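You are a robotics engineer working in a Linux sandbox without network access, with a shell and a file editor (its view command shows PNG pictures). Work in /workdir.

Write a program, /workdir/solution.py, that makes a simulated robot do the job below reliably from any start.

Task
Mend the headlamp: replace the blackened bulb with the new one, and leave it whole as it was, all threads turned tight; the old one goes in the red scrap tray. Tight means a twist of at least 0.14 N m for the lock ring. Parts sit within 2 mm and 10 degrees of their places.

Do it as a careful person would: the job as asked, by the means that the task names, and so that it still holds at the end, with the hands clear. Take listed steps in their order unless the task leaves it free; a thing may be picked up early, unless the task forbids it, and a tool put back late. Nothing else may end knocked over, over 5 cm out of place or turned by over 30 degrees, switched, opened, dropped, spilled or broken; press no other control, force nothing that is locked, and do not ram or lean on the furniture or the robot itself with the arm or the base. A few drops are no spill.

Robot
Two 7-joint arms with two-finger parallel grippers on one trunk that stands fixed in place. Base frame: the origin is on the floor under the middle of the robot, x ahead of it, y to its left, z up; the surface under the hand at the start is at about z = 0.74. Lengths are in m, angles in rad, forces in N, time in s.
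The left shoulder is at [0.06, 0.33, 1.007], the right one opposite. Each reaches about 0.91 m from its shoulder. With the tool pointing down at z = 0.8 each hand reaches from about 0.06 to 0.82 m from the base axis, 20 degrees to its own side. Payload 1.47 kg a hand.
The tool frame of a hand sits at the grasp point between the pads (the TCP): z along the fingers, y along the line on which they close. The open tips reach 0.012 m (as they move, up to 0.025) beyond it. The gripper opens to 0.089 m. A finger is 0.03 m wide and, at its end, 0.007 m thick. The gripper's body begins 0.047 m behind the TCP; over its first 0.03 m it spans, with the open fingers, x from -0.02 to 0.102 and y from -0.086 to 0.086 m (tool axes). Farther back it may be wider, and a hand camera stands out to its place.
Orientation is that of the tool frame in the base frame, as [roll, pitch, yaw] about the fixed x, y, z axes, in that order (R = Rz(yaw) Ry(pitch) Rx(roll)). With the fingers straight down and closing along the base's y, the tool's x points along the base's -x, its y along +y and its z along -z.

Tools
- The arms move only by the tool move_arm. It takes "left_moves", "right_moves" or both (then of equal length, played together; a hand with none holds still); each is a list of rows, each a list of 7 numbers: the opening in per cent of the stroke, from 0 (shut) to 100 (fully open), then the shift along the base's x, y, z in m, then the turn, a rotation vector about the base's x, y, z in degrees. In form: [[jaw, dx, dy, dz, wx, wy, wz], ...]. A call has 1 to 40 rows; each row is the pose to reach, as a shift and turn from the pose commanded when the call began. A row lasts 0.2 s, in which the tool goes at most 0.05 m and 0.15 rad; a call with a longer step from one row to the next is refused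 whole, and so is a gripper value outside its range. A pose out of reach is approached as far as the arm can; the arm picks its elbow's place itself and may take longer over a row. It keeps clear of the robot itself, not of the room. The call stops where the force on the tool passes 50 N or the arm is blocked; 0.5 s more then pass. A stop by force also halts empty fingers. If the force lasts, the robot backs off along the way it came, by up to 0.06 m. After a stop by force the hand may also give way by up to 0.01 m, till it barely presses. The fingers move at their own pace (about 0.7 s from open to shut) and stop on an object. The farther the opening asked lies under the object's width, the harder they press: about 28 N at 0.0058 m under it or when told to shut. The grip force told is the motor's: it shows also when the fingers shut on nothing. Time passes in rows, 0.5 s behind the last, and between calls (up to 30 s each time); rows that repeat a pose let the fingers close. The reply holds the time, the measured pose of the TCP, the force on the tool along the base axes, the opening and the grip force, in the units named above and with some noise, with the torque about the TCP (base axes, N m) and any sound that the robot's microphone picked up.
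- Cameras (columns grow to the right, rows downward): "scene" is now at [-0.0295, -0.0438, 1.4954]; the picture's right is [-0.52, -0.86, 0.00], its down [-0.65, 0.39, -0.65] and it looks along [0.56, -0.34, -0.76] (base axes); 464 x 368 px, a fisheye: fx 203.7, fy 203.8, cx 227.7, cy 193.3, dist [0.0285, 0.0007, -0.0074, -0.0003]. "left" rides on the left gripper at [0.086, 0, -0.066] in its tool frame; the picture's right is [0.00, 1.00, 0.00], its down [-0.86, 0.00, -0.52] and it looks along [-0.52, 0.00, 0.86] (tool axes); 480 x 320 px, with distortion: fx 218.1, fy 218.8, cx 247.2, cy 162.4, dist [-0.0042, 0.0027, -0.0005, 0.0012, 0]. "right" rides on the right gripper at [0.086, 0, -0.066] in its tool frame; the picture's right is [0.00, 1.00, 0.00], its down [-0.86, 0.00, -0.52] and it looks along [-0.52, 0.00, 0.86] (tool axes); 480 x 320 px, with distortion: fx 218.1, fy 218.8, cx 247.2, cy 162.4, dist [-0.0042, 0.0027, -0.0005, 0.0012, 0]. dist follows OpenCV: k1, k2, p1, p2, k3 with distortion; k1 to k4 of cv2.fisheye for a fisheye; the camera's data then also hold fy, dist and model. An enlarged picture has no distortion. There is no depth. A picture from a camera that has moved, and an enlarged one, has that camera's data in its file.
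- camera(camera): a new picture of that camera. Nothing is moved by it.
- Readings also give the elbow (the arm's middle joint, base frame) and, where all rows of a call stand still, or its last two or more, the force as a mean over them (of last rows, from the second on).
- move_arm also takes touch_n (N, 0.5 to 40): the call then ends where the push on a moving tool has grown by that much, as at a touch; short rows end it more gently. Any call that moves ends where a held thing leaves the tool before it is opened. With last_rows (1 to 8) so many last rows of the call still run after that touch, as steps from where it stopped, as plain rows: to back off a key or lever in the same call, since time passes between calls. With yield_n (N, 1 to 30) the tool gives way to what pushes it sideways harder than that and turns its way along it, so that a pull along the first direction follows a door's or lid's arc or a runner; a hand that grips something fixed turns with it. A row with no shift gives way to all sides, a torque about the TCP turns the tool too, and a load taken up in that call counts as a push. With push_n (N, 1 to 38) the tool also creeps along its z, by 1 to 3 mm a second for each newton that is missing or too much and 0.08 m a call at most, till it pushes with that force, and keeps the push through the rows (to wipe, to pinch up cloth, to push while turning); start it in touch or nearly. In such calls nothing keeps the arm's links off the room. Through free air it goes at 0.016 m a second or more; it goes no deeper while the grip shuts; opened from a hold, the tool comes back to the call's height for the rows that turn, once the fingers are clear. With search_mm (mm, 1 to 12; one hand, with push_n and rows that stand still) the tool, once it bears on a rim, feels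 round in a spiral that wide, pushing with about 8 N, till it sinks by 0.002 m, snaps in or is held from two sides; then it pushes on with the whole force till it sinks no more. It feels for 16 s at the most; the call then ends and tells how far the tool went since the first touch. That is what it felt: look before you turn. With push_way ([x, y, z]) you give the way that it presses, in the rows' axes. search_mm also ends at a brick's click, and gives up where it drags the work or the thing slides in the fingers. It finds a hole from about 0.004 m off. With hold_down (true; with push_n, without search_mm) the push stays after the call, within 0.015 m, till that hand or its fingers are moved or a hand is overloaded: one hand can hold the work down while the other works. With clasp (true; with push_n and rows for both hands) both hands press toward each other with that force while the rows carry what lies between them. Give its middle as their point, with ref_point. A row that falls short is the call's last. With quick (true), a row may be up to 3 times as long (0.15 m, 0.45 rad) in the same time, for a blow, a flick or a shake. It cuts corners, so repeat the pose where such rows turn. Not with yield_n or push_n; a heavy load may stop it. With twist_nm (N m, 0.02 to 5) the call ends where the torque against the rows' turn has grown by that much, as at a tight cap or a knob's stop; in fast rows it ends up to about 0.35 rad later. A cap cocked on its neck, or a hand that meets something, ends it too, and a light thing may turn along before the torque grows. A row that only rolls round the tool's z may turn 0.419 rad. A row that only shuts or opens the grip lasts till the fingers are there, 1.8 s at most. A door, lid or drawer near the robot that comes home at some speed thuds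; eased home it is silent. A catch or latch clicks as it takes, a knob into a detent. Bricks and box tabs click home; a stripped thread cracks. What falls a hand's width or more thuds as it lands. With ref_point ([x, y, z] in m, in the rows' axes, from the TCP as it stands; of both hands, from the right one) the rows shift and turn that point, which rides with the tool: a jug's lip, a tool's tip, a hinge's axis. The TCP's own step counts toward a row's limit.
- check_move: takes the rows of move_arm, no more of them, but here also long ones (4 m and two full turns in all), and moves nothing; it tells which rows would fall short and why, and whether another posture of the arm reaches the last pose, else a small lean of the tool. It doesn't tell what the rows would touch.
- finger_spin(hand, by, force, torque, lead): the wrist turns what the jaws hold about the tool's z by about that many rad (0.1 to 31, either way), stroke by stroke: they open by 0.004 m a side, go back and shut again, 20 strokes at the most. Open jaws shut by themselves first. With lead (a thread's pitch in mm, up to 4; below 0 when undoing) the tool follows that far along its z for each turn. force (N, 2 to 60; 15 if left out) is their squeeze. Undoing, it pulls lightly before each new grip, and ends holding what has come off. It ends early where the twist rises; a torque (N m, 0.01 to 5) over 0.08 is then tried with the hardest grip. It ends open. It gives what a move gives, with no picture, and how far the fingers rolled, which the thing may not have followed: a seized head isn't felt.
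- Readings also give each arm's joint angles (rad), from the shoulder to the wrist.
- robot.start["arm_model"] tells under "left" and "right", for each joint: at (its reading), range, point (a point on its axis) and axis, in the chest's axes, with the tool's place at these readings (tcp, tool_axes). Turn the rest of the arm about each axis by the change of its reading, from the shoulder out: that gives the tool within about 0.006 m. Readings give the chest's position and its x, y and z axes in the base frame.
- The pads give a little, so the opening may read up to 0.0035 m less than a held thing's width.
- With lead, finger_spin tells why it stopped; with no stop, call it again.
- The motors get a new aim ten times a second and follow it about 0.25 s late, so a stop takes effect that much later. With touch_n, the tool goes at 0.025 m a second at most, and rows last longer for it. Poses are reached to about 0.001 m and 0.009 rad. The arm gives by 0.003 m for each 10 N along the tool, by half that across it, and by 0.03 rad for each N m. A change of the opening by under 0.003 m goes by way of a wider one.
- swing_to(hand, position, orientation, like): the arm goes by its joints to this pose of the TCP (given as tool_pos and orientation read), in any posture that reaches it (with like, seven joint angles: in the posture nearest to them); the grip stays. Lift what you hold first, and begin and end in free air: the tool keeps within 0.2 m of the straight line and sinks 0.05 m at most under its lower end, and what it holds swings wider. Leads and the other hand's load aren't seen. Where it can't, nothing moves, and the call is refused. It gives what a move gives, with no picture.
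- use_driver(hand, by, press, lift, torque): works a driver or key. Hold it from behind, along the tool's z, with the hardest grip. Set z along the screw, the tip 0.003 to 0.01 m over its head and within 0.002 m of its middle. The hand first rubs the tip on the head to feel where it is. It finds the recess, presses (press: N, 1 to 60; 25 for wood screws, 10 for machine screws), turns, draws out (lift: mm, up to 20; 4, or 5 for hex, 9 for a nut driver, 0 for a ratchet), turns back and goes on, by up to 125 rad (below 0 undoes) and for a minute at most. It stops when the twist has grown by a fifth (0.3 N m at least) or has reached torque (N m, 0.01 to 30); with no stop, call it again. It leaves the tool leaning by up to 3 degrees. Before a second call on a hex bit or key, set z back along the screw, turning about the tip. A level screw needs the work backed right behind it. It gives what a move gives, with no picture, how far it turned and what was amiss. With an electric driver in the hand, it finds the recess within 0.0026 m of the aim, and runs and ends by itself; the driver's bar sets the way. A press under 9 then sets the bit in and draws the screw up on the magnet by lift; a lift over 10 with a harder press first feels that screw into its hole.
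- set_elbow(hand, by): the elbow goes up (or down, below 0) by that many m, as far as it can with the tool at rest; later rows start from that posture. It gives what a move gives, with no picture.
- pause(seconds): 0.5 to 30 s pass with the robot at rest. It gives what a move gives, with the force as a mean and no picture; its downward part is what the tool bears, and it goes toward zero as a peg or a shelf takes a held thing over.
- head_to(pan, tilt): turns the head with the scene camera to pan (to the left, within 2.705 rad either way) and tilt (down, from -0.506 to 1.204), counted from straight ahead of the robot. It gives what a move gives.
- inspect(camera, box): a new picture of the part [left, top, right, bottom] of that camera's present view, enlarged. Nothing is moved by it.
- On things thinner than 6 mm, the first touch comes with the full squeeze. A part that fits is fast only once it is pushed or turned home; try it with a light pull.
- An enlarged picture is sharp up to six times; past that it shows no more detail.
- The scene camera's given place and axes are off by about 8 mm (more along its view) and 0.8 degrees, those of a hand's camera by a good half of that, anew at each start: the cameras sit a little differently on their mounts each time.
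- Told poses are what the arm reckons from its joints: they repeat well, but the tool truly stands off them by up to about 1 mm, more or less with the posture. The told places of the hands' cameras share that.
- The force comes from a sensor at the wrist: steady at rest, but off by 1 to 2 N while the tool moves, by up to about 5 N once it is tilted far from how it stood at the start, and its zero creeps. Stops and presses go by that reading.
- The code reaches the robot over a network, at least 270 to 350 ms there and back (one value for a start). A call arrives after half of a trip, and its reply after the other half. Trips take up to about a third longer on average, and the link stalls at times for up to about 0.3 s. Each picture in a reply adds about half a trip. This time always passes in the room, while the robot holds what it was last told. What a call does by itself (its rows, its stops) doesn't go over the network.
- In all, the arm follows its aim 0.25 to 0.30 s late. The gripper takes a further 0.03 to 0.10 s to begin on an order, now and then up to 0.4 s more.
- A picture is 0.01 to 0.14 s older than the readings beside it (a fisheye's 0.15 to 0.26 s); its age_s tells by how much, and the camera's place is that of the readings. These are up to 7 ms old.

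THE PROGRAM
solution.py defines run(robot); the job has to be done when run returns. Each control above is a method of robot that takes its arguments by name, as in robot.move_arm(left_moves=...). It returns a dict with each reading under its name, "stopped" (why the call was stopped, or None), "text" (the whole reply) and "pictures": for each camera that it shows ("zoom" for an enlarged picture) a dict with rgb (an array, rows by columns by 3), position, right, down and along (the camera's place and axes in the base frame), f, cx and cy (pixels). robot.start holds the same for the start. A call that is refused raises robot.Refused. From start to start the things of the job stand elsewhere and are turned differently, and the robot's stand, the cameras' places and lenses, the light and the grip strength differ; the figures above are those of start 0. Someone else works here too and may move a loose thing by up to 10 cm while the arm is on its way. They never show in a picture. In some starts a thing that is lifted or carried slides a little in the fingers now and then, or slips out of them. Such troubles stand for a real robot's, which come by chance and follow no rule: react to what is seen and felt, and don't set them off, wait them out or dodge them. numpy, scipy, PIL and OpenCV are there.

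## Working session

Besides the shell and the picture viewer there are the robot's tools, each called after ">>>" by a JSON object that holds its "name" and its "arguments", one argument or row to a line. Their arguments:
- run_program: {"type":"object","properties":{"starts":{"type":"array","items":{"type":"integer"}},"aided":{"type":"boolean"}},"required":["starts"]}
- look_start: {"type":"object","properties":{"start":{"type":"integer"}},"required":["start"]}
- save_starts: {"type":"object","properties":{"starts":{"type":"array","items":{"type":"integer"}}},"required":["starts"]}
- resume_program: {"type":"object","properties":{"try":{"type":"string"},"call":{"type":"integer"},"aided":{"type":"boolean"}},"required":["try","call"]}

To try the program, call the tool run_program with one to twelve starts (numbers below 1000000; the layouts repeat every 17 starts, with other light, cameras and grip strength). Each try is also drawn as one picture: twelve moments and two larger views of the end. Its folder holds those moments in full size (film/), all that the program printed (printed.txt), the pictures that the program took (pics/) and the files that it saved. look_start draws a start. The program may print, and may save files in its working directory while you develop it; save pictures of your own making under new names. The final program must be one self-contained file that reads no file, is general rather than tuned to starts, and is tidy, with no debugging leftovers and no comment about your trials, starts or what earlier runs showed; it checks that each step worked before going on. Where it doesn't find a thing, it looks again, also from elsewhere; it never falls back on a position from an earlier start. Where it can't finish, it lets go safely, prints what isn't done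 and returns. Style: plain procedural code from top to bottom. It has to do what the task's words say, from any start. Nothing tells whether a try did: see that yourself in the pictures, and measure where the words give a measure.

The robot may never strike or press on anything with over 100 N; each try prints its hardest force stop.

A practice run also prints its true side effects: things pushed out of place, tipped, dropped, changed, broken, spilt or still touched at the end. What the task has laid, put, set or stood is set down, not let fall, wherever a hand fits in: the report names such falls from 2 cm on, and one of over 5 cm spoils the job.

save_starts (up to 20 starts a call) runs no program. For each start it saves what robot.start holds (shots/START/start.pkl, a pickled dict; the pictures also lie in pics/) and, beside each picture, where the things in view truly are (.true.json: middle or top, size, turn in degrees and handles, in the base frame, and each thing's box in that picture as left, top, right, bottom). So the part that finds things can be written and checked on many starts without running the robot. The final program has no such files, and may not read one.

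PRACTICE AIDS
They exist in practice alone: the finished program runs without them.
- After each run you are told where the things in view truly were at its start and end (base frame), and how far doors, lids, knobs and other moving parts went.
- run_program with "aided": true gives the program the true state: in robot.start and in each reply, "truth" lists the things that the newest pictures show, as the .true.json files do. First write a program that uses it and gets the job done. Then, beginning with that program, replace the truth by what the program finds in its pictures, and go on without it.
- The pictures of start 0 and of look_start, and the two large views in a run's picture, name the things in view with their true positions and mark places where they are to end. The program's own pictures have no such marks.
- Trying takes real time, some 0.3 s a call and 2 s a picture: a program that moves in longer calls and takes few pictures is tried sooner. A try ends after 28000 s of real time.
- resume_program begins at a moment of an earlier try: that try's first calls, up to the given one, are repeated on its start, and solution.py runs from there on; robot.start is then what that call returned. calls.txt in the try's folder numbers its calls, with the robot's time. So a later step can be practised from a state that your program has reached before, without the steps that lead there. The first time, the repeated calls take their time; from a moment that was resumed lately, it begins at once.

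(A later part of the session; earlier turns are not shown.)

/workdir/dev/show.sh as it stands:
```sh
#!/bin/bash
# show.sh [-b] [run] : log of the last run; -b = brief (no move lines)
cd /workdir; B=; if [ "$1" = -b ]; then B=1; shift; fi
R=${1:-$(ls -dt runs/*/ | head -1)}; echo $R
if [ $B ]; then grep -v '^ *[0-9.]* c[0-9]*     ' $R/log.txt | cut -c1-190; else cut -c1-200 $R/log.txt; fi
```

```bash
cd /workdir && dev/show.sh runs/019_start14; dev/show.sh runs/020_start14; ls runs/020_start14 runs/018_start14
```

```text
runs/019_start14
 554.9 c0 > plan ring
 554.9 c0   plan right tool [ 510.3 -190.2  763.5] tilt 0.1@-84 yaw -130.0 slant 0 goal [659.8 -50.  856.5] tilt 0.0@0 yaw 0.3 0.9s
 554.9 c0 > grasp right ring
 560.2 c1     r 18  [ 510.9 -190.6  803.3] tilt 0.2@-40 yaw -130.0 q3 9 q7 -30 roll 147 st 399 w 33.5 F [ 0.  -0.7  0.4] Mz 0.010   
 561.9 c2     r 2  [ 510.9 -190.6  803.3] tilt 0.2@-40 yaw -130.0 q3 9 q7 -30 roll 147 st 399 w 70.7 F [ 0.  -1.   0.6] Mz 0.010   
 561.9 c3 LOCATE ring 1 1 [ 510.1 -190.4  754.9] tilt 0.1@-68 yaw 0.0 sup 0.71 moved [-0.2 -0.2 -0. ] [-0.1  0.  -0. ] 0.2s
 564.1 c4     r 3  [ 509.8 -190.3  803.2] tilt 0.2@-40 yaw -130.0 q3 9 q7 -30 roll 147 st 398 w 70.7 F [-0.3 -0.9  0.3] Mz 0.020   
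 567.0 c5     r 7 {'touch_n': 8} [ 509.7 -190.4  763.6] tilt 0.2@-152 yaw -130.0 q3 8 q7 -29 roll 147 st 394 w 70.7 F [-0.2 -0.9  0.4] Mz 0.020   
 568.5 c6     r 3  [ 510.8 -190.4  763.8] tilt 0.2@-152 yaw -130.0 q3 8 q7 -29 roll 147 st 395 w 70.7 F [-0.4 -0.7  0.6] Mz 0.010   
 570.5 c7     r 2  [ 510.7 -190.4  763.7] tilt 0.2@-152 yaw -130.0 q3 8 q7 -29 roll 147 st 395 w 54.2 F [-0.4 -0.7  0.6] Mz 0.010   
 570.5 c7 > lift right
 573.2 c8     r 9 {'touch_n': 15} [ 510.6 -190.4  775.4] tilt 0.2@-152 yaw -130.0 q3 9 q7 -29 roll 147 st 395 w 54.2 F [ 0.1 -0.6  0.3] Mz 0.010   
 575.2 c9     r 6  [ 510.8 -190.7  822.1] tilt 0.2@-40 yaw -130.0 q3 10 q7 -31 roll 147 st 401 w 54.2 F [ 0.  -0.8  0.2] Mz 0.010   
 577.8 c10     r 6  [ 449.5 -209.8  901.6] tilt 0.2@-40 yaw -130.0 q3 10 q7 -34 roll 147 st 361 w 54.2 F [ 0.  -0.8  0.3] Mz 0.010   
 582.8 c11     r 20  [644.9 -56.1 923.4] tilt 0.4@-46 yaw -9.8 q3 22 q7 -138 roll 35 st 593 w 54.2 F [-0.1 -1.   0.2] Mz 0.020   
 584.2 c12     r 3  [659.4 -49.4 923.1] tilt 0.4@-46 yaw -9.8 q3 21 q7 -138 roll 35 st 609 w 54.2 F [ 0.1 -1.   0.2] Mz 0.010   
 584.2 c12 > measure_in_hand right
 584.2 c13 LOCATE ring 1 1 [658.7 -49.3 910.2] tilt 1.9@-7 yaw 120.2 sup 0.64 moved [-1.   0.6 -4.1] [0.2 1.8 0. ] 0.1s
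 584.2 c13   in hand [ -0.6  -0.1 -12.9] tilt 1.6@10 yaw 130.0
 584.2 c13 > lower right 4
 586.3 c14     r 3  [660.2 -49.6 924.1] tilt 1.6@-171 yaw -9.3 q3 21 q7 -138 roll 34 st 602 w 54.2 F [-0.1 -0.9 -0.1] Mz 0.010   
 589.3 c15     r 10 {'touch_n': 6} [660.  -49.9 881.8] tilt 1.6@171 yaw -9.8 q3 21 q7 -137 roll 35 st 593 w 54.2 F [-1.1 -0.6  3. ] Mz 0.020   
 590.8 c16     r 3  [659.6 -50.1 880. ] tilt 1.7@-173 yaw -9.8 q3 21 q7 -137 roll 35 st 591 w 54.2 F [-2.7 -0.9 -0.5] Mz 0.020   
 592.9 c17     r 17 {'touch_n': 4} [659.5 -49.8 877.9] tilt 1.7@-173 yaw -9.8 q3 21 q7 -137 roll 35 st 590 w 54.2 F [-2.9 -1.1  1.1] Mz 0.030 stopped in row 6 (right hand): the force on the tool chang
 592.9 c17   over 8.5
 596.0 c18     r 11 {'push_n': 4, 'twist_nm': 0.08} [659.7 -49.2 873.5] tilt 1.8@123 yaw -69.5 q3 10 q7 -80 roll 95 st 596 w 54.2 F [-4.8 -1.   4.1] Mz 0.040   
 596.0 c18 over 4.1 head pan, tilt: [0.0, 0.848]
 599.0 c19     r 11 {'push_n': 4, 'twist_nm': 0.08} [660.5 -49.4 873. ] tilt 1.6@62 yaw -129.7 q3 0 q7 -25 roll 155 st 604 w 54.2 F [-1.2  0.6  3.3] Mz 0.030   
 599.0 c19 over 3.6 head pan, tilt: [0.0, 0.848]
 602.1 c20     r 11 {'push_n': 4, 'twist_nm': 0.08} [661.  -50.2 872.8] tilt 1.7@-3 yaw 170.3 q3 -9 q7 31 roll 215 st 605 w 54.2 F [0.5 0.4 4.1] Mz 0.040   
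 602.1 c20 over 3.4 head pan, tilt: [0.0, 0.848]
 605.2 c21     r 11 {'push_n': 4, 'twist_nm': 0.08} [660.5 -50.8 872.4] tilt 1.8@-61 yaw 110.2 q3 -19 q7 86 roll 275 st 597 w 54.2 F [-2.9 -1.8  4.6] Mz 0.040   
 605.2 c21 over 3.0 head pan, tilt: [0.0, 0.848]
 608.3 c22     r 11 {'push_n': 4, 'twist_nm': 0.08} [659.5 -50.7 872.1] tilt 1.6@-123 yaw 50.2 q3 -29 q7 143 roll 335 st 590 w 54.2 F [-4.6 -2.2  3.4] Mz 0.030   
 608.3 c22 over 2.7 head pan, tilt: [0.0, 0.848]
 608.3 c22 > wind_back right -1
 610.2 c23     r 2  [659.4 -50.7 872.1] tilt 1.6@-123 yaw 50.2 q3 -29 q7 143 roll 335 st 590 w 67.6 F [-0.5 -1.   0.6] Mz 0.010   
 618.7 c24     r 38  [661.1 -50.7 870.9] tilt 2.0@-178 yaw -8.7 q3 26 q7 -136 roll 34 st 589 w 67.6 F [-0.3 -0.9  0.3] Mz 0.010   
 620.2 c25     r 2  [661.  -50.4 871.3] tilt 2.0@-178 yaw -8.7 q3 25 q7 -136 roll 34 st 589 w 54.9 F [ 0.3 -0.6  0.4] Mz 0.020   
 623.3 c26     r 11 {'push_n': 4, 'twist_nm': 0.08} [660.1 -51.3 871. ] tilt 2.2@121 yaw -68.7 q3 14 q7 -79 roll 94 st 595 w 54.9 F [-3.5 -4.   4. ] Mz 0.030   
 623.3 c26 over 1.6 head pan, tilt: [0.0, 0.848]
 626.3 c27     r 11 {'push_n': 4, 'twist_nm': 0.08} [659.1 -51.  870.6] tilt 2.1@65 yaw -128.8 q3 4 q7 -24 roll 154 st 602 w 54.9 F [-5.7 -3.7  4.7] Mz 0.040   
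 626.3 c27 over 1.2 head pan, tilt: [0.0, 0.848]
 629.5 c28     r 11 {'push_n': 4, 'twist_nm': 0.08} [658.8 -49.6 870.4] tilt 2.1@5 yaw 171.2 q3 -5 q7 32 roll 214 st 604 w 54.9 F [-5.3 -2.2  2.8] Mz 0.040   
 629.5 c28 over 1.0 head pan, tilt: [0.0, 0.848]
 632.5 c29     r 11 {'push_n': 4, 'twist_nm': 0.08} [659.8 -48.8 869.9] tilt 2.3@-56 yaw 111.2 q3 -15 q7 87 roll 274 st 598 w 54.9 F [-3.6 -0.8  3.6] Mz 0.040   
 632.5 c29 over 0.5 head pan, tilt: [0.0, 0.848]
 634.0 c30     r 11 {'push_n': 4, 'twist_nm': 0.08} [659.9 -48.7 869.9] tilt 2.0@-61 yaw 104.3 q3 -16 q7 93 roll 281 st 597 w 54.9 F [-1.3 -0.9  1.2] Mz -0.140 stopped in row 3 (right hand): the torqu
 634.0 c30 over 0.5 stopped in row 3 (right hand): the torque grew by the amount asked; the commanded pose is now the measured one
 635.9 c31     r 5  [659.9 -48.7 869.8] tilt 2.0@-64 yaw 101.0 q3 -17 q7 96 roll 284 st 597 w 54.9 F [ 0.1 -1.   0.5] Mz 0.210   
 637.3 c32     r 0 {'seconds': 0.5} [659.9 -48.7 869.8] tilt 2.0@-64 yaw 101.0 q3 -17 q7 96 roll 284 st 597 w 54.9 F [ 0.  -1.   0.6] Mz 0.210   
 639.1 c33     r 5  [660.  -48.7 869.8] tilt 2.0@-68 yaw 97.0 q3 -17 q7 100 roll 288 st 596 w 54.9 F [ 0.3 -0.7  0.3] Mz 0.250   
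 640.5 c34     r 0 {'seconds': 0.5} [660.  -48.7 869.8] tilt 2.0@-68 yaw 97.0 q3 -17 q7 100 roll 288 st 596 w 54.9 F [ 0.1 -0.9  0.5] Mz 0.250   
 640.5 c34 > release right
 642.0 c35     r 2  [660.  -48.8 869.8] tilt 2.0@-69 yaw 96.4 q3 -17 q7 101 roll 289 st 596 w 71.6 F [-0.2 -1.   0.2] Mz 0.010   
 644.0 c36     r 6  [660.2 -50.3 909.4] tilt 2.0@-69 yaw 96.4 q3 -17 q7 101 roll 289 st 604 w 71.6 F [ 0.  -0.9  0.5] Mz 0.020   
 644.0 c37 LOCATE ring 1 1 [660.2 -50.9 857.3] tilt 0.9@92 yaw -133.0 sup 0.69 moved [ 0.2 -2.   0.4] [-1.2 -0.3  0. ] 0.1s
 644.0 c37 > plan boot
 644.0 c37   plan right tool [459.8 -39.4 799.9] tilt 0.1@53 yaw -110.0 slant 0 goal [659.8 -50.  832.6] tilt 0.0@0 yaw -19.7 2.0s
 644.0 c37 > grasp right boot
 648.8 c38     r 3  [640.4 -59.5 920. ] tilt 2.0@-69 yaw 96.5 q3 -18 q7 101 roll 288 st 586 w 71.6 F [-0.1 -0.8  0.2] Mz 0.010   
 654.6 c39     r 25  [408.  -77.5 919.8] tilt 0.1@31 yaw -110.2 q3 1 q7 -34 roll 146 st 389 w 71.6 F [ 0.  -1.   0.4] Mz 0.010   
 656.9 c40     r 6  [460.  -38.5 840.1] tilt 0.3@88 yaw -109.8 q3 1 q7 -34 roll 146 st 427 w 71.6 F [-0.3 -1.   0.3] Mz 0.010   
 658.6 c41     r 2  [459.9 -38.6 840.2] tilt 0.3@88 yaw -109.8 q3 1 q7 -34 roll 146 st 427 w 45.6 F [-0.2 -0.9  0.2] Mz 0.010   
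 658.6 c42 LOCATE boot 1 1 [453.5 -39.  739.3] tilt 0.1@78 yaw 0.0 sup 0.09 moved [-6.2  0.5 -0. ] [-0.  -0.1  0. ] 0.1s
 658.6 c42 !! grasp the boot is no longer where it was
 658.6 c42 Traceback (most recent call last):
  File "solution.py", line 1162, in run
    try: _run(_R(r))
         ~~~~^^^^^^^
  File "solution.py", line 1174, in _run
    body()
    ~~~~^^
  File "solution.py", line 1192, in body
    grasp(hand,"boot",held); lift(hand); hover_over(hand,goal)
    ~~~~~^^^^^^^^^^^^^^^^^^
  File "solution.py", line 1149, in g
    try: x=f(*a,**kw)
           ~^^^^^^^^^
  File "solution.py", line 884, in grasp
    raise Setback(f"the {name} is no longer where it was")
<run_path>.Setback: the boot is no longer where it was

 658.6 c42 END tray [ 673.7 -296.6  744. ] tilt 0.0@0 yaw 90.0
 658.6 c42 END boot [459.8 -39.5 739.3] tilt 0.1@53 yaw 0.0
 658.6 c42 END lamp [659.8 -50.  853.3] tilt 0.0@0 yaw -179.7
 658.6 c42 END socket [659.8 -50.  853.3] tilt 0.0@0 yaw -179.7
 658.6 c42 END new bulb [660.  -50.1 853.1] tilt 0.1@57 yaw 180.0
 658.6 c42 END ring [660.  -48.9 856.9] tilt 0.3@-46 yaw -133.0
 658.6 c42 END old bulb [ 671.2 -302.1  764.5] tilt 70.8@-102 yaw 145.7
runs/020_start14
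 664.4 c0 > recover right
 665.9 c1     r 2  [460.4 -39.  835.1] tilt 1.0@1 yaw -125.8 q3 -2 q7 -19 roll 162 st 429 w 61.7 F [-0.4 -1.2  0.5] Mz 0.020   
 667.7 c2     r 5  [460.5 -38.9 865.7] tilt 1.0@1 yaw -125.8 q3 -2 q7 -19 roll 162 st 436 w 61.7 F [-0.3 -1.   0.2] Mz 0.000   
 667.7 c2 > find boot
 667.7 c2 > examine boot False
 671.5 c3     r 14  [480.1 -49.1 878.2] tilt 0.1@117 yaw 155.9 q3 -13 q7 56 roll 238 st 445 w 61.7 F [-0.2 -1.1  0. ] Mz 0.010   
 676.3 c5     r 16  [467.1 -18.4 879. ] tilt 0.2@161 yaw -109.1 q3 0 q7 -33 roll 147 st 452 w 61.7 F [-0.1 -1.1  0.2] Mz 0.010   
 680.9 c7     r 16  [438.7 -34.1 877.9] tilt 0.3@124 yaw -13.8 q3 10 q7 -126 roll 52 st 422 w 61.7 F [ 0.  -0.9  0.1] Mz 0.010   
 680.9 c8 LOCATE boot 1 3 [453.2 -38.8 767.5] tilt 9.8@-41 yaw 0.0 sup 0.05  0.3s
 680.9 c8 LOCATE boot 293 3 [464.4 -30.2 809.6] tilt 154.5@-80 yaw 6.3 sup 0.04  14.5s
 680.9 c8 > examine boot True
 701.4 c11     r 16  [511.5  36.  969.5] tilt 0.0@163 yaw -107.2 q3 -1 q7 -34 roll 146 st 547 w 61.7 F [-0.5 -1.   0.2] Mz 0.010   
 706.6 c14     r 16  [551.9   7.7 957.4] tilt 0.1@66 yaw 156.4 q3 -17 q7 53 roll 238 st 557 w 61.7 F [-0.5 -0.9  0.3] Mz 0.010   
 706.6 c16 LOCATE boot 1 3 [515.9 -51.7 740.1] tilt 0.3@113 yaw 0.0 sup 0.58  0.2s
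 706.6 c16 > plan boot
 706.6 c16   plan right tool [515.8 -51.4 800.8] tilt 0.3@113 yaw -120.0 slant 0 goal [659.8 -50.  832.6] tilt 0.0@0 yaw -9.7 2.2s
 706.6 c16 > grasp right boot
 713.9 c17     r 14  [515.6 -51.2 841.1] tilt 0.3@150 yaw -120.0 q3 -4 q7 -30 roll 151 st 465 w 61.7 F [-0.4 -0.9  0.4] Mz 0.010   
 715.4 c18     r 2  [515.8 -51.2 839.9] tilt 0.3@150 yaw -120.0 q3 -4 q7 -30 roll 151 st 465 w 45.6 F [-0.3 -0.9  0.1] Mz 0.010   
 715.4 c19 LOCATE boot 1 1 [516.5 -51.8 740. ] tilt 0.4@74 yaw 0.0 sup 0.70 moved [ 0.6 -0.1 -0. ] [-0.1  0.2  0. ] 0.1s
 717.5 c20     r 3  [516.3 -51.  841.1] tilt 0.2@32 yaw -120.0 q3 -4 q7 -30 roll 151 st 467 w 45.6 F [-0.3 -1.   0.1] Mz 0.010   
 720.4 c21     r 8 {'touch_n': 8} [516.9 -51.7 801.1] tilt 0.7@68 yaw -120.0 q3 -3 q7 -30 roll 151 st 463 w 45.6 F [-0.3 -1.   0.3] Mz 0.010   
 721.9 c22     r 3  [516.7 -50.7 800.1] tilt 0.3@42 yaw -120.0 q3 -3 q7 -30 roll 151 st 462 w 45.6 F [-0.3 -1.1  0.2] Mz 0.000   
 723.6 c23     r 2  [516.8 -50.7 800.3] tilt 0.3@42 yaw -120.0 q3 -3 q7 -30 roll 151 st 462 w 29.5 F [-0.1 -1.2  0.3] Mz 0.010   
 723.6 c23 > lift right
 726.3 c24     r 9 {'touch_n': 15} [516.6 -51.1 812.9] tilt 0.3@42 yaw -120.0 q3 -3 q7 -30 roll 151 st 463 w 29.5 F [-0.2 -1.  -0.2] Mz 0.010   
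 728.3 c25     r 6  [517.1 -51.1 858.3] tilt 0.3@42 yaw -120.0 q3 -3 q7 -30 roll 151 st 471 w 29.5 F [-0.5 -1.  -0.3] Mz 0.000   
 731.0 c26     r 7  [448.2 -92.6 957.8] tilt 0.4@24 yaw -120.0 q3 -3 q7 -28 roll 151 st 429 w 29.5 F [-0.4 -1.  -0.3] Mz 0.010   
 733.6 c27     r 9  [638.1 -59.5 958.5] tilt 0.4@176 yaw -129.8 q3 -8 q7 -27 roll 155 st 595 w 29.5 F [-0.6 -0.7 -0.4] Mz 0.010   
 735.1 c28     r 3  [659.9 -49.5 950.6] tilt 0.5@-27 yaw -129.8 q3 -7 q7 -28 roll 155 st 618 w 29.5 F [-0.3 -0.9 -0.3] Mz 0.010   
 735.1 c28 > measure_in_hand right
 735.1 c29 LOCATE boot 1 1 [658.8 -49.8 889.5] tilt 0.6@-29 yaw -9.8 sup 0.72 moved [-0.4  0.3 -0.9] [ 0.2  0.2 -0. ] 0.1s
 735.1 c29   in hand [  0.8  -0.1 -61.1] tilt 0.1@88 yaw 120.0
 735.1 c29 > lower right 4
 737.3 c30     r 3  [660.6 -48.7 947.7] tilt 0.3@140 yaw -129.6 q3 -7 q7 -27 roll 155 st 616 w 29.5 F [-0.1 -0.9 -0.4] Mz 0.000   
 740.3 c31     r 9 {'touch_n': 6} [660.  -49.9 905.6] tilt 0.3@-123 yaw -129.6 q3 -7 q7 -28 roll 155 st 603 w 29.5 F [-0.2 -0.8 -0.1] Mz 0.000   
 741.8 c32     r 3  [660.  -48.8 905.5] tilt 0.3@121 yaw -129.6 q3 -7 q7 -28 roll 155 st 604 w 29.5 F [-0.4 -1.1 -0.3] Mz 0.000   
 745.9 c33     r 18 {'touch_n': 4} [660.3 -49.4 893.4] tilt 0.3@92 yaw -129.6 q3 -7 q7 -28 roll 155 st 602 w 29.5 F [ 0.2 -1.1 -0.8] Mz 0.010 stopped in row 16 (right hand): the force on the tool chan
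 745.9 c33   over -0.3
 747.7 c34     r 5 {'push_n': 6} [660.3 -49.4 893.4] tilt 0.2@111 yaw -129.6 q3 -7 q7 -28 roll 155 st 602 w 29.5 F [-3.1 -2.5  5.9] Mz -0.010   
 747.7 c34 over -0.3
 749.6 c35     r 5 {'push_n': 10} [660.4 -49.4 893.4] tilt 0.2@140 yaw -129.6 q3 -7 q7 -28 roll 155 st 601 w 29.5 F [-5.2 -3.9 10.6] Mz -0.010   
 749.6 c35 over -0.3
 751.5 c36     r 5 {'push_n': 14} [660.4 -49.4 893.4] tilt 0.2@169 yaw -129.7 q3 -7 q7 -28 roll 155 st 601 w 29.5 F [-7.5 -4.7 14.1] Mz -0.010   
 751.5 c36 over -0.3
 753.3 c37     r 5 {'push_n': 18} [660.4 -49.4 893.4] tilt 0.3@-180 yaw -129.7 q3 -7 q7 -28 roll 155 st 601 w 29.5 F [-9.7 -5.8 18.1] Mz 0.000   
 753.3 c37 over -0.3
 755.2 c38     r 5 {'push_n': 24} [660.4 -49.4 893.3] tilt 0.5@-168 yaw -129.7 q3 -7 q7 -28 roll 155 st 599 w 29.5 F [-12.3  -6.9  23.1] Mz -0.020   
 755.2 c38 over -0.4
 758.7 c39     r 13 {'touch_n': 3} [660.4 -49.4 893.3] tilt 0.4@-178 yaw -129.7 q3 -6 q7 -28 roll 155 st 600 w 29.5 F [-3.8 -2.1  1. ] Mz 0.000 stopped in row 13 (right hand): the force on the tool ch
 758.7 c39 stopped in row 13 (right hand): the force on the tool changed by as much as was asked; the commanded pose now lies on the row's line, as far along as the tool got
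 760.6 c40     r 5 {'push_n': 14} [660.4 -49.4 893.3] tilt 0.5@-168 yaw -129.7 q3 -6 q7 -28 roll 155 st 599 w 29.5 F [-9.9 -5.1 14.1] Mz -0.010   
 760.6 c40 > release right
 762.5 c41     r 2  [660.3 -49.4 893.3] tilt 0.5@-168 yaw -129.7 q3 -6 q7 -28 roll 155 st 599 w 46.5 F [-0.4 -0.3  0. ] Mz 0.010   
 764.8 c42     r 7  [660.7 -49.5 923.5] tilt 0.5@-168 yaw -129.7 q3 -6 q7 -27 roll 155 st 607 w 46.5 F [ 0.  -0.7  0. ] Mz 0.000   
 764.8 c42 > find boot
 764.8 c42 > examine boot False
 768.8 c43     r 15  [677.7 -62.8 971.1] tilt 0.1@-125 yaw 145.0 q3 -19 q7 53 roll 238 st 633 w 46.5 F [-0.5 -1.2  0.2] Mz 0.010   
 773.4 c45     r 16  [666.5 -33.6 972.4] tilt 3.0@-157 yaw -119.9 q3 -3 q7 -35 roll 146 st 622 w 46.5 F [-0.3 -0.7  0.1] Mz 0.010   
 778.1 c47     r 16  [640.1 -40.9 971.6] tilt 0.1@171 yaw -25.0 q3 11 q7 -125 roll 52 st 610 w 46.5 F [-0.3 -0.9 -0.1] Mz 0.000   
 778.1 c48 LOCATE boot 1 3 [660.  -50.2 832.5] tilt 0.2@55 yaw 0.0 sup 0.68  0.3s
 778.1 c48 END tray [ 673.7 -296.6  744. ] tilt 0.0@0 yaw 90.0
 778.1 c48 END boot [660.  -50.2 832.5] tilt 0.2@55 yaw 0.0
 778.1 c48 END lamp [659.8 -50.  853.3] tilt 0.0@0 yaw -179.7
 778.1 c48 END socket [659.8 -50.  853.3] tilt 0.0@0 yaw -179.7
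 778.1 c48 END new bulb [660.  -50.1 853.1] tilt 0.1@57 yaw 180.0
 778.1 c48 END ring [660.  -48.9 856.9] tilt 0.3@-46 yaw -133.0
 778.1 c48 END old bulb [ 671.2 -302.1  764.5] tilt 70.8@-102 yaw 145.7
runs/018_start14:
calls.txt
end.pkl
film
film.png
fit_028_boot.jpg
fit_028_boot.pkl
fit_049_body.pkl
fit_049_bulb.jpg
fit_049_bulb.pkl
fit_055_boot.jpg
fit_055_boot.pkl
fit_065_boot.jpg
fit_065_boot.pkl
fit_079_boot.jpg
fit_079_boot.pkl
fit_085_ring.jpg
fit_085_ring.pkl
fit_104_ring.jpg
fit_104_ring.pkl
fit_116_ring.jpg
fit_116_ring.pkl
fit_122_body.pkl
fit_122_bulb.jpg
fit_122_bulb.pkl
fit_125_bulb.jpg
fit_125_bulb.pkl
fit_135_bulb.jpg
fit_135_bulb.pkl
fit_149_body.pkl
fit_149_bulb.jpg
fit_149_bulb.pkl
fit_152_bulb.jpg
fit_152_bulb.pkl
fit_162_bulb.jpg
fit_162_bulb.pkl
fit_163_socket.jpg
fit_163_socket.pkl
fit_175_body.pkl
fit_175_bulb.jpg
fit_175_bulb.pkl
fit_178_bulb.jpg
fit_178_bulb.pkl
fit_186_bulb.jpg
fit_186_bulb.pkl
fit_187_socket.jpg
fit_187_socket.pkl
fit_199_body.pkl
fit_199_bulb.jpg
fit_199_bulb.pkl
fit_202_bulb.jpg
fit_202_bulb.pkl
fit_210_bulb.jpg
fit_210_bulb.pkl
fit_211_socket.jpg
fit_211_socket.pkl
fit_223_body.pkl
fit_223_bulb.jpg
fit_223_bulb.pkl
log.txt
pics
printed.txt
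solution.py

runs/020_start14:
calls.txt
end.pkl
film
film.png
fit_008_boot.jpg
fit_008_boot.pkl
fit_016_boot.jpg
fit_016_boot.pkl
fit_019_boot.jpg
fit_019_boot.pkl
fit_029_boot.jpg
fit_029_boot.pkl
fit_048_boot.jpg
fit_048_boot.pkl
log.txt
pics
printed.txt
snap_002.pkl
snap_016.pkl
snap_029.pkl
snap_042.pkl
solution.py
```

View /workdir/runs/020_start14/film.png

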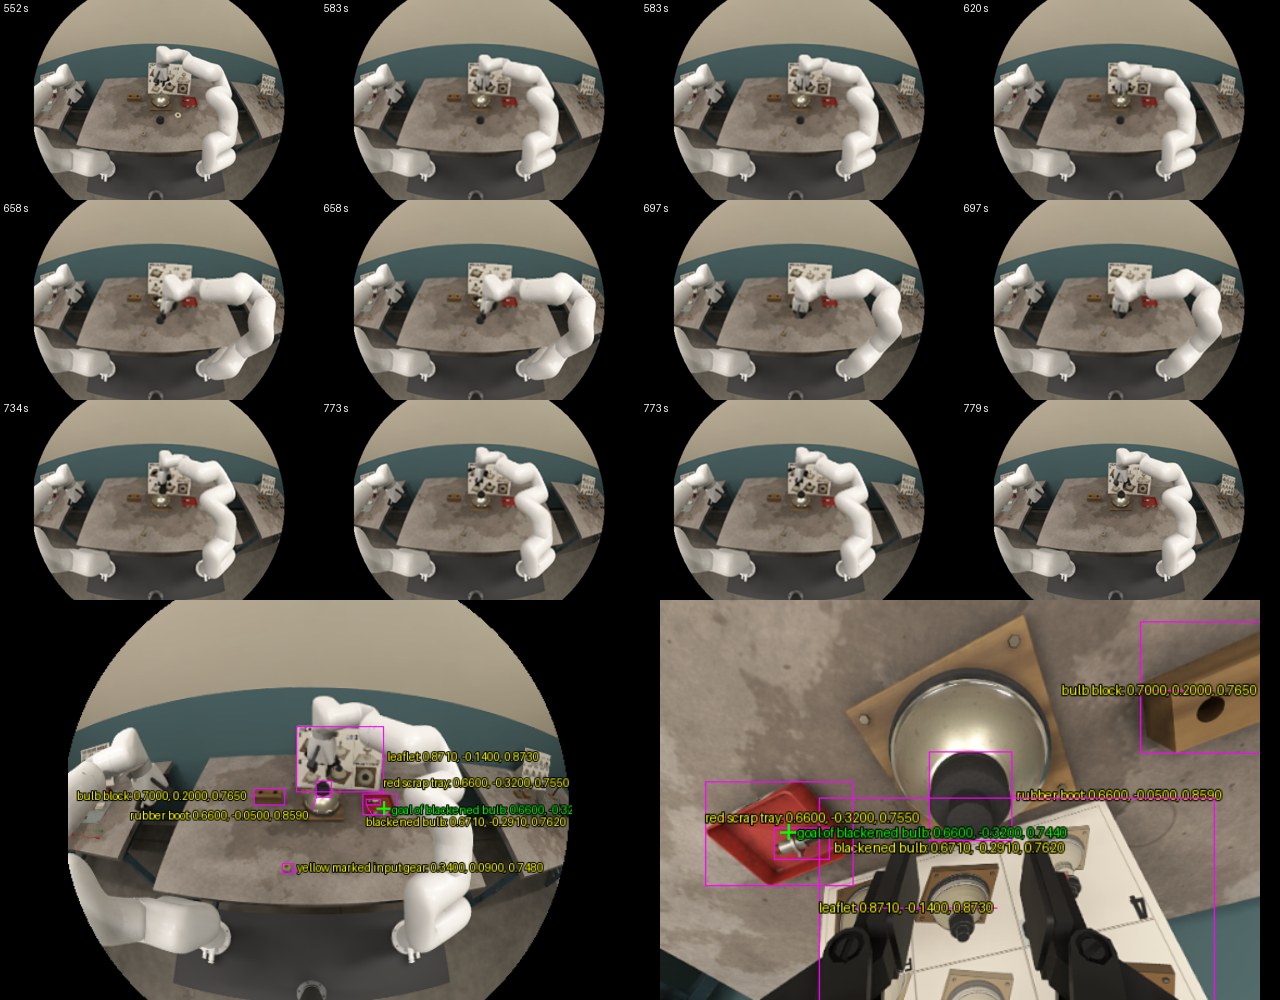

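```bash
cd /workdir && cat dev/base.py; ls shots | head -50; python3 -c "
import json,glob
for s in (0,9,13,14):
    f=glob.glob(f'shots/{s}/**/*scene.true.json',recursive=True)
    print(s,open(f[0]).read()[:2500].replace('\n','').replace('  ',''))
"
```

```text
import glob,pickle,sys,time,os
PARTS=[p for p in sorted(glob.glob('/workdir/src/*.py'))]
exec(compile(''.join(open(p).read() for p in PARTS),'all','exec'))
np.set_printoptions(precision=3,suppress=True,linewidth=200)
def load(s):
    return pickle.load(open(sorted(glob.glob(f'/workdir/runs/01[123]_start{s}/data.pkl'))[-1],'rb'))
def V(d,fix=np.eye(4)):
    return make_view({'rgb':d['rgb'],'f':d['f'],'cx':d['centre'][0],'cy':d['centre'][1]},d['camera']@fix)
def montage(ims,cols,scale=1,out='/tmp/m.png'):
    ims=[cv2.resize(i,None,fx=scale,fy=scale,interpolation=cv2.INTER_AREA if scale<1 else cv2.INTER_CUBIC) for i in ims]
    H=max(i.shape[0] for i in ims);W=max(i.shape[1] for i in ims);R=(len(ims)+cols-1)//cols
    M=np.zeros((R*H,cols*W,3),np.uint8)
    for k,i in enumerate(ims):
        if i.ndim==2: i=np.dstack([i]*3)
        M[k//cols*H:k//cols*H+i.shape[0],k%cols*W:k%cols*W+i.shape[1]]=i
    cv2.imwrite(out,M[...,::-1])
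def dots(v,P,im=None,scale=1,col=(0,255,0)):
    im=cv2.resize(v['rgb'],None,fx=scale,fy=scale,interpolation=cv2.INTER_CUBIC) if im is None else im
    for u in project(v,P): cv2.circle(im,tuple(np.round(((u+0.5)*scale-0.5)*16).astype(int).tolist()),12,col,-1,cv2.LINE_AA,4)
    return im
def calib(D):
    M=D['mount']['left']
    vs=[V(dict(d,camera=M)) for d in D['fingers']]
    off,sc=finger_offset(vs)
    return inverse(M)@inverse(off)@M, vs, off
0
1
10
100
1000
11
12
13
14
15
16
17
18
2
26
3
34
4
43
5
5000
6
7
8
9
0 {"time_s": 0.0, "things": [{"name": "new bulb", "centre": [0.558, -0.003, 0.764], "size": [0.04, 0.035, 0.071], "yaw": 21.0, "tilt": 52, "foot_top_z": [0.721, 0.806], "box": [145, 210, 153, 226]}, {"name": "rubber boot", "centre": [0.66, -0.05, 0.859], "size": [0.064, 0.064, 0.052], "yaw": -90.0, "tilt": 0, "foot_top_z": [0.833, 0.885], "box": [139, 179, 155, 195]}, {"name": "scrap", "top": [0.66, -0.32, 0.744], "size": [0.134, 0.104], "yaw": -90.0}, {"name": "yellow marked input gear", "centre": [0.34, 0.09, 0.748], "size": [0.041, 0.041, 0.017], "yaw": -102.0, "tilt": 0, "foot_top_z": [0.74, 0.757], "box": [141, 264, 153, 275]}]}
9 {"time_s": 0.0, "things": [{"name": "new bulb", "centre": [0.78, 0.283, 0.751], "size": [0.04, 0.035, 0.071], "yaw": 76.0, "tilt": 79, "foot_top_z": [0.719, 0.784], "box": [129, 261, 136, 272]}, {"name": "rubber boot", "centre": [0.66, 0.05, 0.859], "size": [0.064, 0.064, 0.052], "yaw": -90.0, "tilt": 0, "foot_top_z": [0.833, 0.885], "box": [166, 258, 181, 274]}, {"name": "scrap", "top": [0.66, -0.22, 0.744], "size": [0.134, 0.104], "yaw": -90.0}, {"name": "red scrap tray", "centre": [0.66, -0.22, 0.755], "size": [0.14, 0.11, 0.03], "yaw": -90.0, "tilt": 0, "foot_top_z": [0.74, 0.77], "box": [214, 260, 246, 283]}, {"name": "yellow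 marked input gear", "centre": [0.34, 0.19, 0.748], "size": [0.041, 0.041, 0.017], "yaw": -102.0, "tilt": 0, "foot_top_z": [0.74, 0.757], "box": [142, 338, 155, 350]}]}
13 {"time_s": 0.0, "things": [{"name": "new bulb", "centre": [0.633, 0.107, 0.775], "size": [0.04, 0.035, 0.071], "yaw": 171.0, "tilt": 0, "foot_top_z": [0.74, 0.811]}, {"name": "rubber boot", "centre": [0.66, 0.0, 0.859], "size": [0.064, 0.064, 0.052], "yaw": -90.0, "tilt": 0, "foot_top_z": [0.833, 0.885], "box": [267, 178, 281, 193]}, {"name": "scrap", "top": [0.66, -0.27, 0.744], "size": [0.134, 0.104], "yaw": -90.0}, {"name": "yellow marked input gear", "centre": [0.34, 0.14, 0.748], "size": [0.041, 0.041, 0.017], "yaw": -102.0, "tilt": 0, "foot_top_z": [0.74, 0.757], "box": [220, 247, 230, 256]}, {"name": "red scrap tray", "centre": [0.66, -0.27, 0.755], "size": [0.14, 0.11, 0.03], "yaw": -90.0, "tilt": 0, "foot_top_z": [0.74, 0.77], "box": [309, 198, 338, 224]}]}
14 {"time_s": 0.0, "things": [{"name": "new bulb", "centre": [0.509, 0.168, 0.775], "size": [0.04, 0.035, 0.071], "yaw": 125.0, "tilt": 0, "foot_top_z": [0.74, 0.811]}, {"name": "rubber boot", "centre": [0.66, -0.05, 0.859], "size": [0.064, 0.064, 0.052], "yaw": -90.0, "tilt": 0, "foot_top_z": [0.833, 0.885], "box": [226, 168, 240, 183]}, {"name": "scrap", "top": [0.66, -0.32, 0.744], "size": [0.134, 0.104], "yaw": -90.0}, {"name": "yellow marked input gear", "centre": [0.34, 0.09, 0.748], "size": [0.041, 0.041, 0.017], "yaw": -102.0, "tilt": 0, "foot_top_z": [0.74, 0.757], "box": [196, 244, 206, 254]}, {"name": "red scrap tray", "centre": [0.66, -0.32, 0.755], "size": [0.14, 0.11, 0.03], "yaw": -90.0, "tilt": 0, "foot_top_z": [0.74, 0.77], "box": [270, 181, 301, 200]}]}
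```

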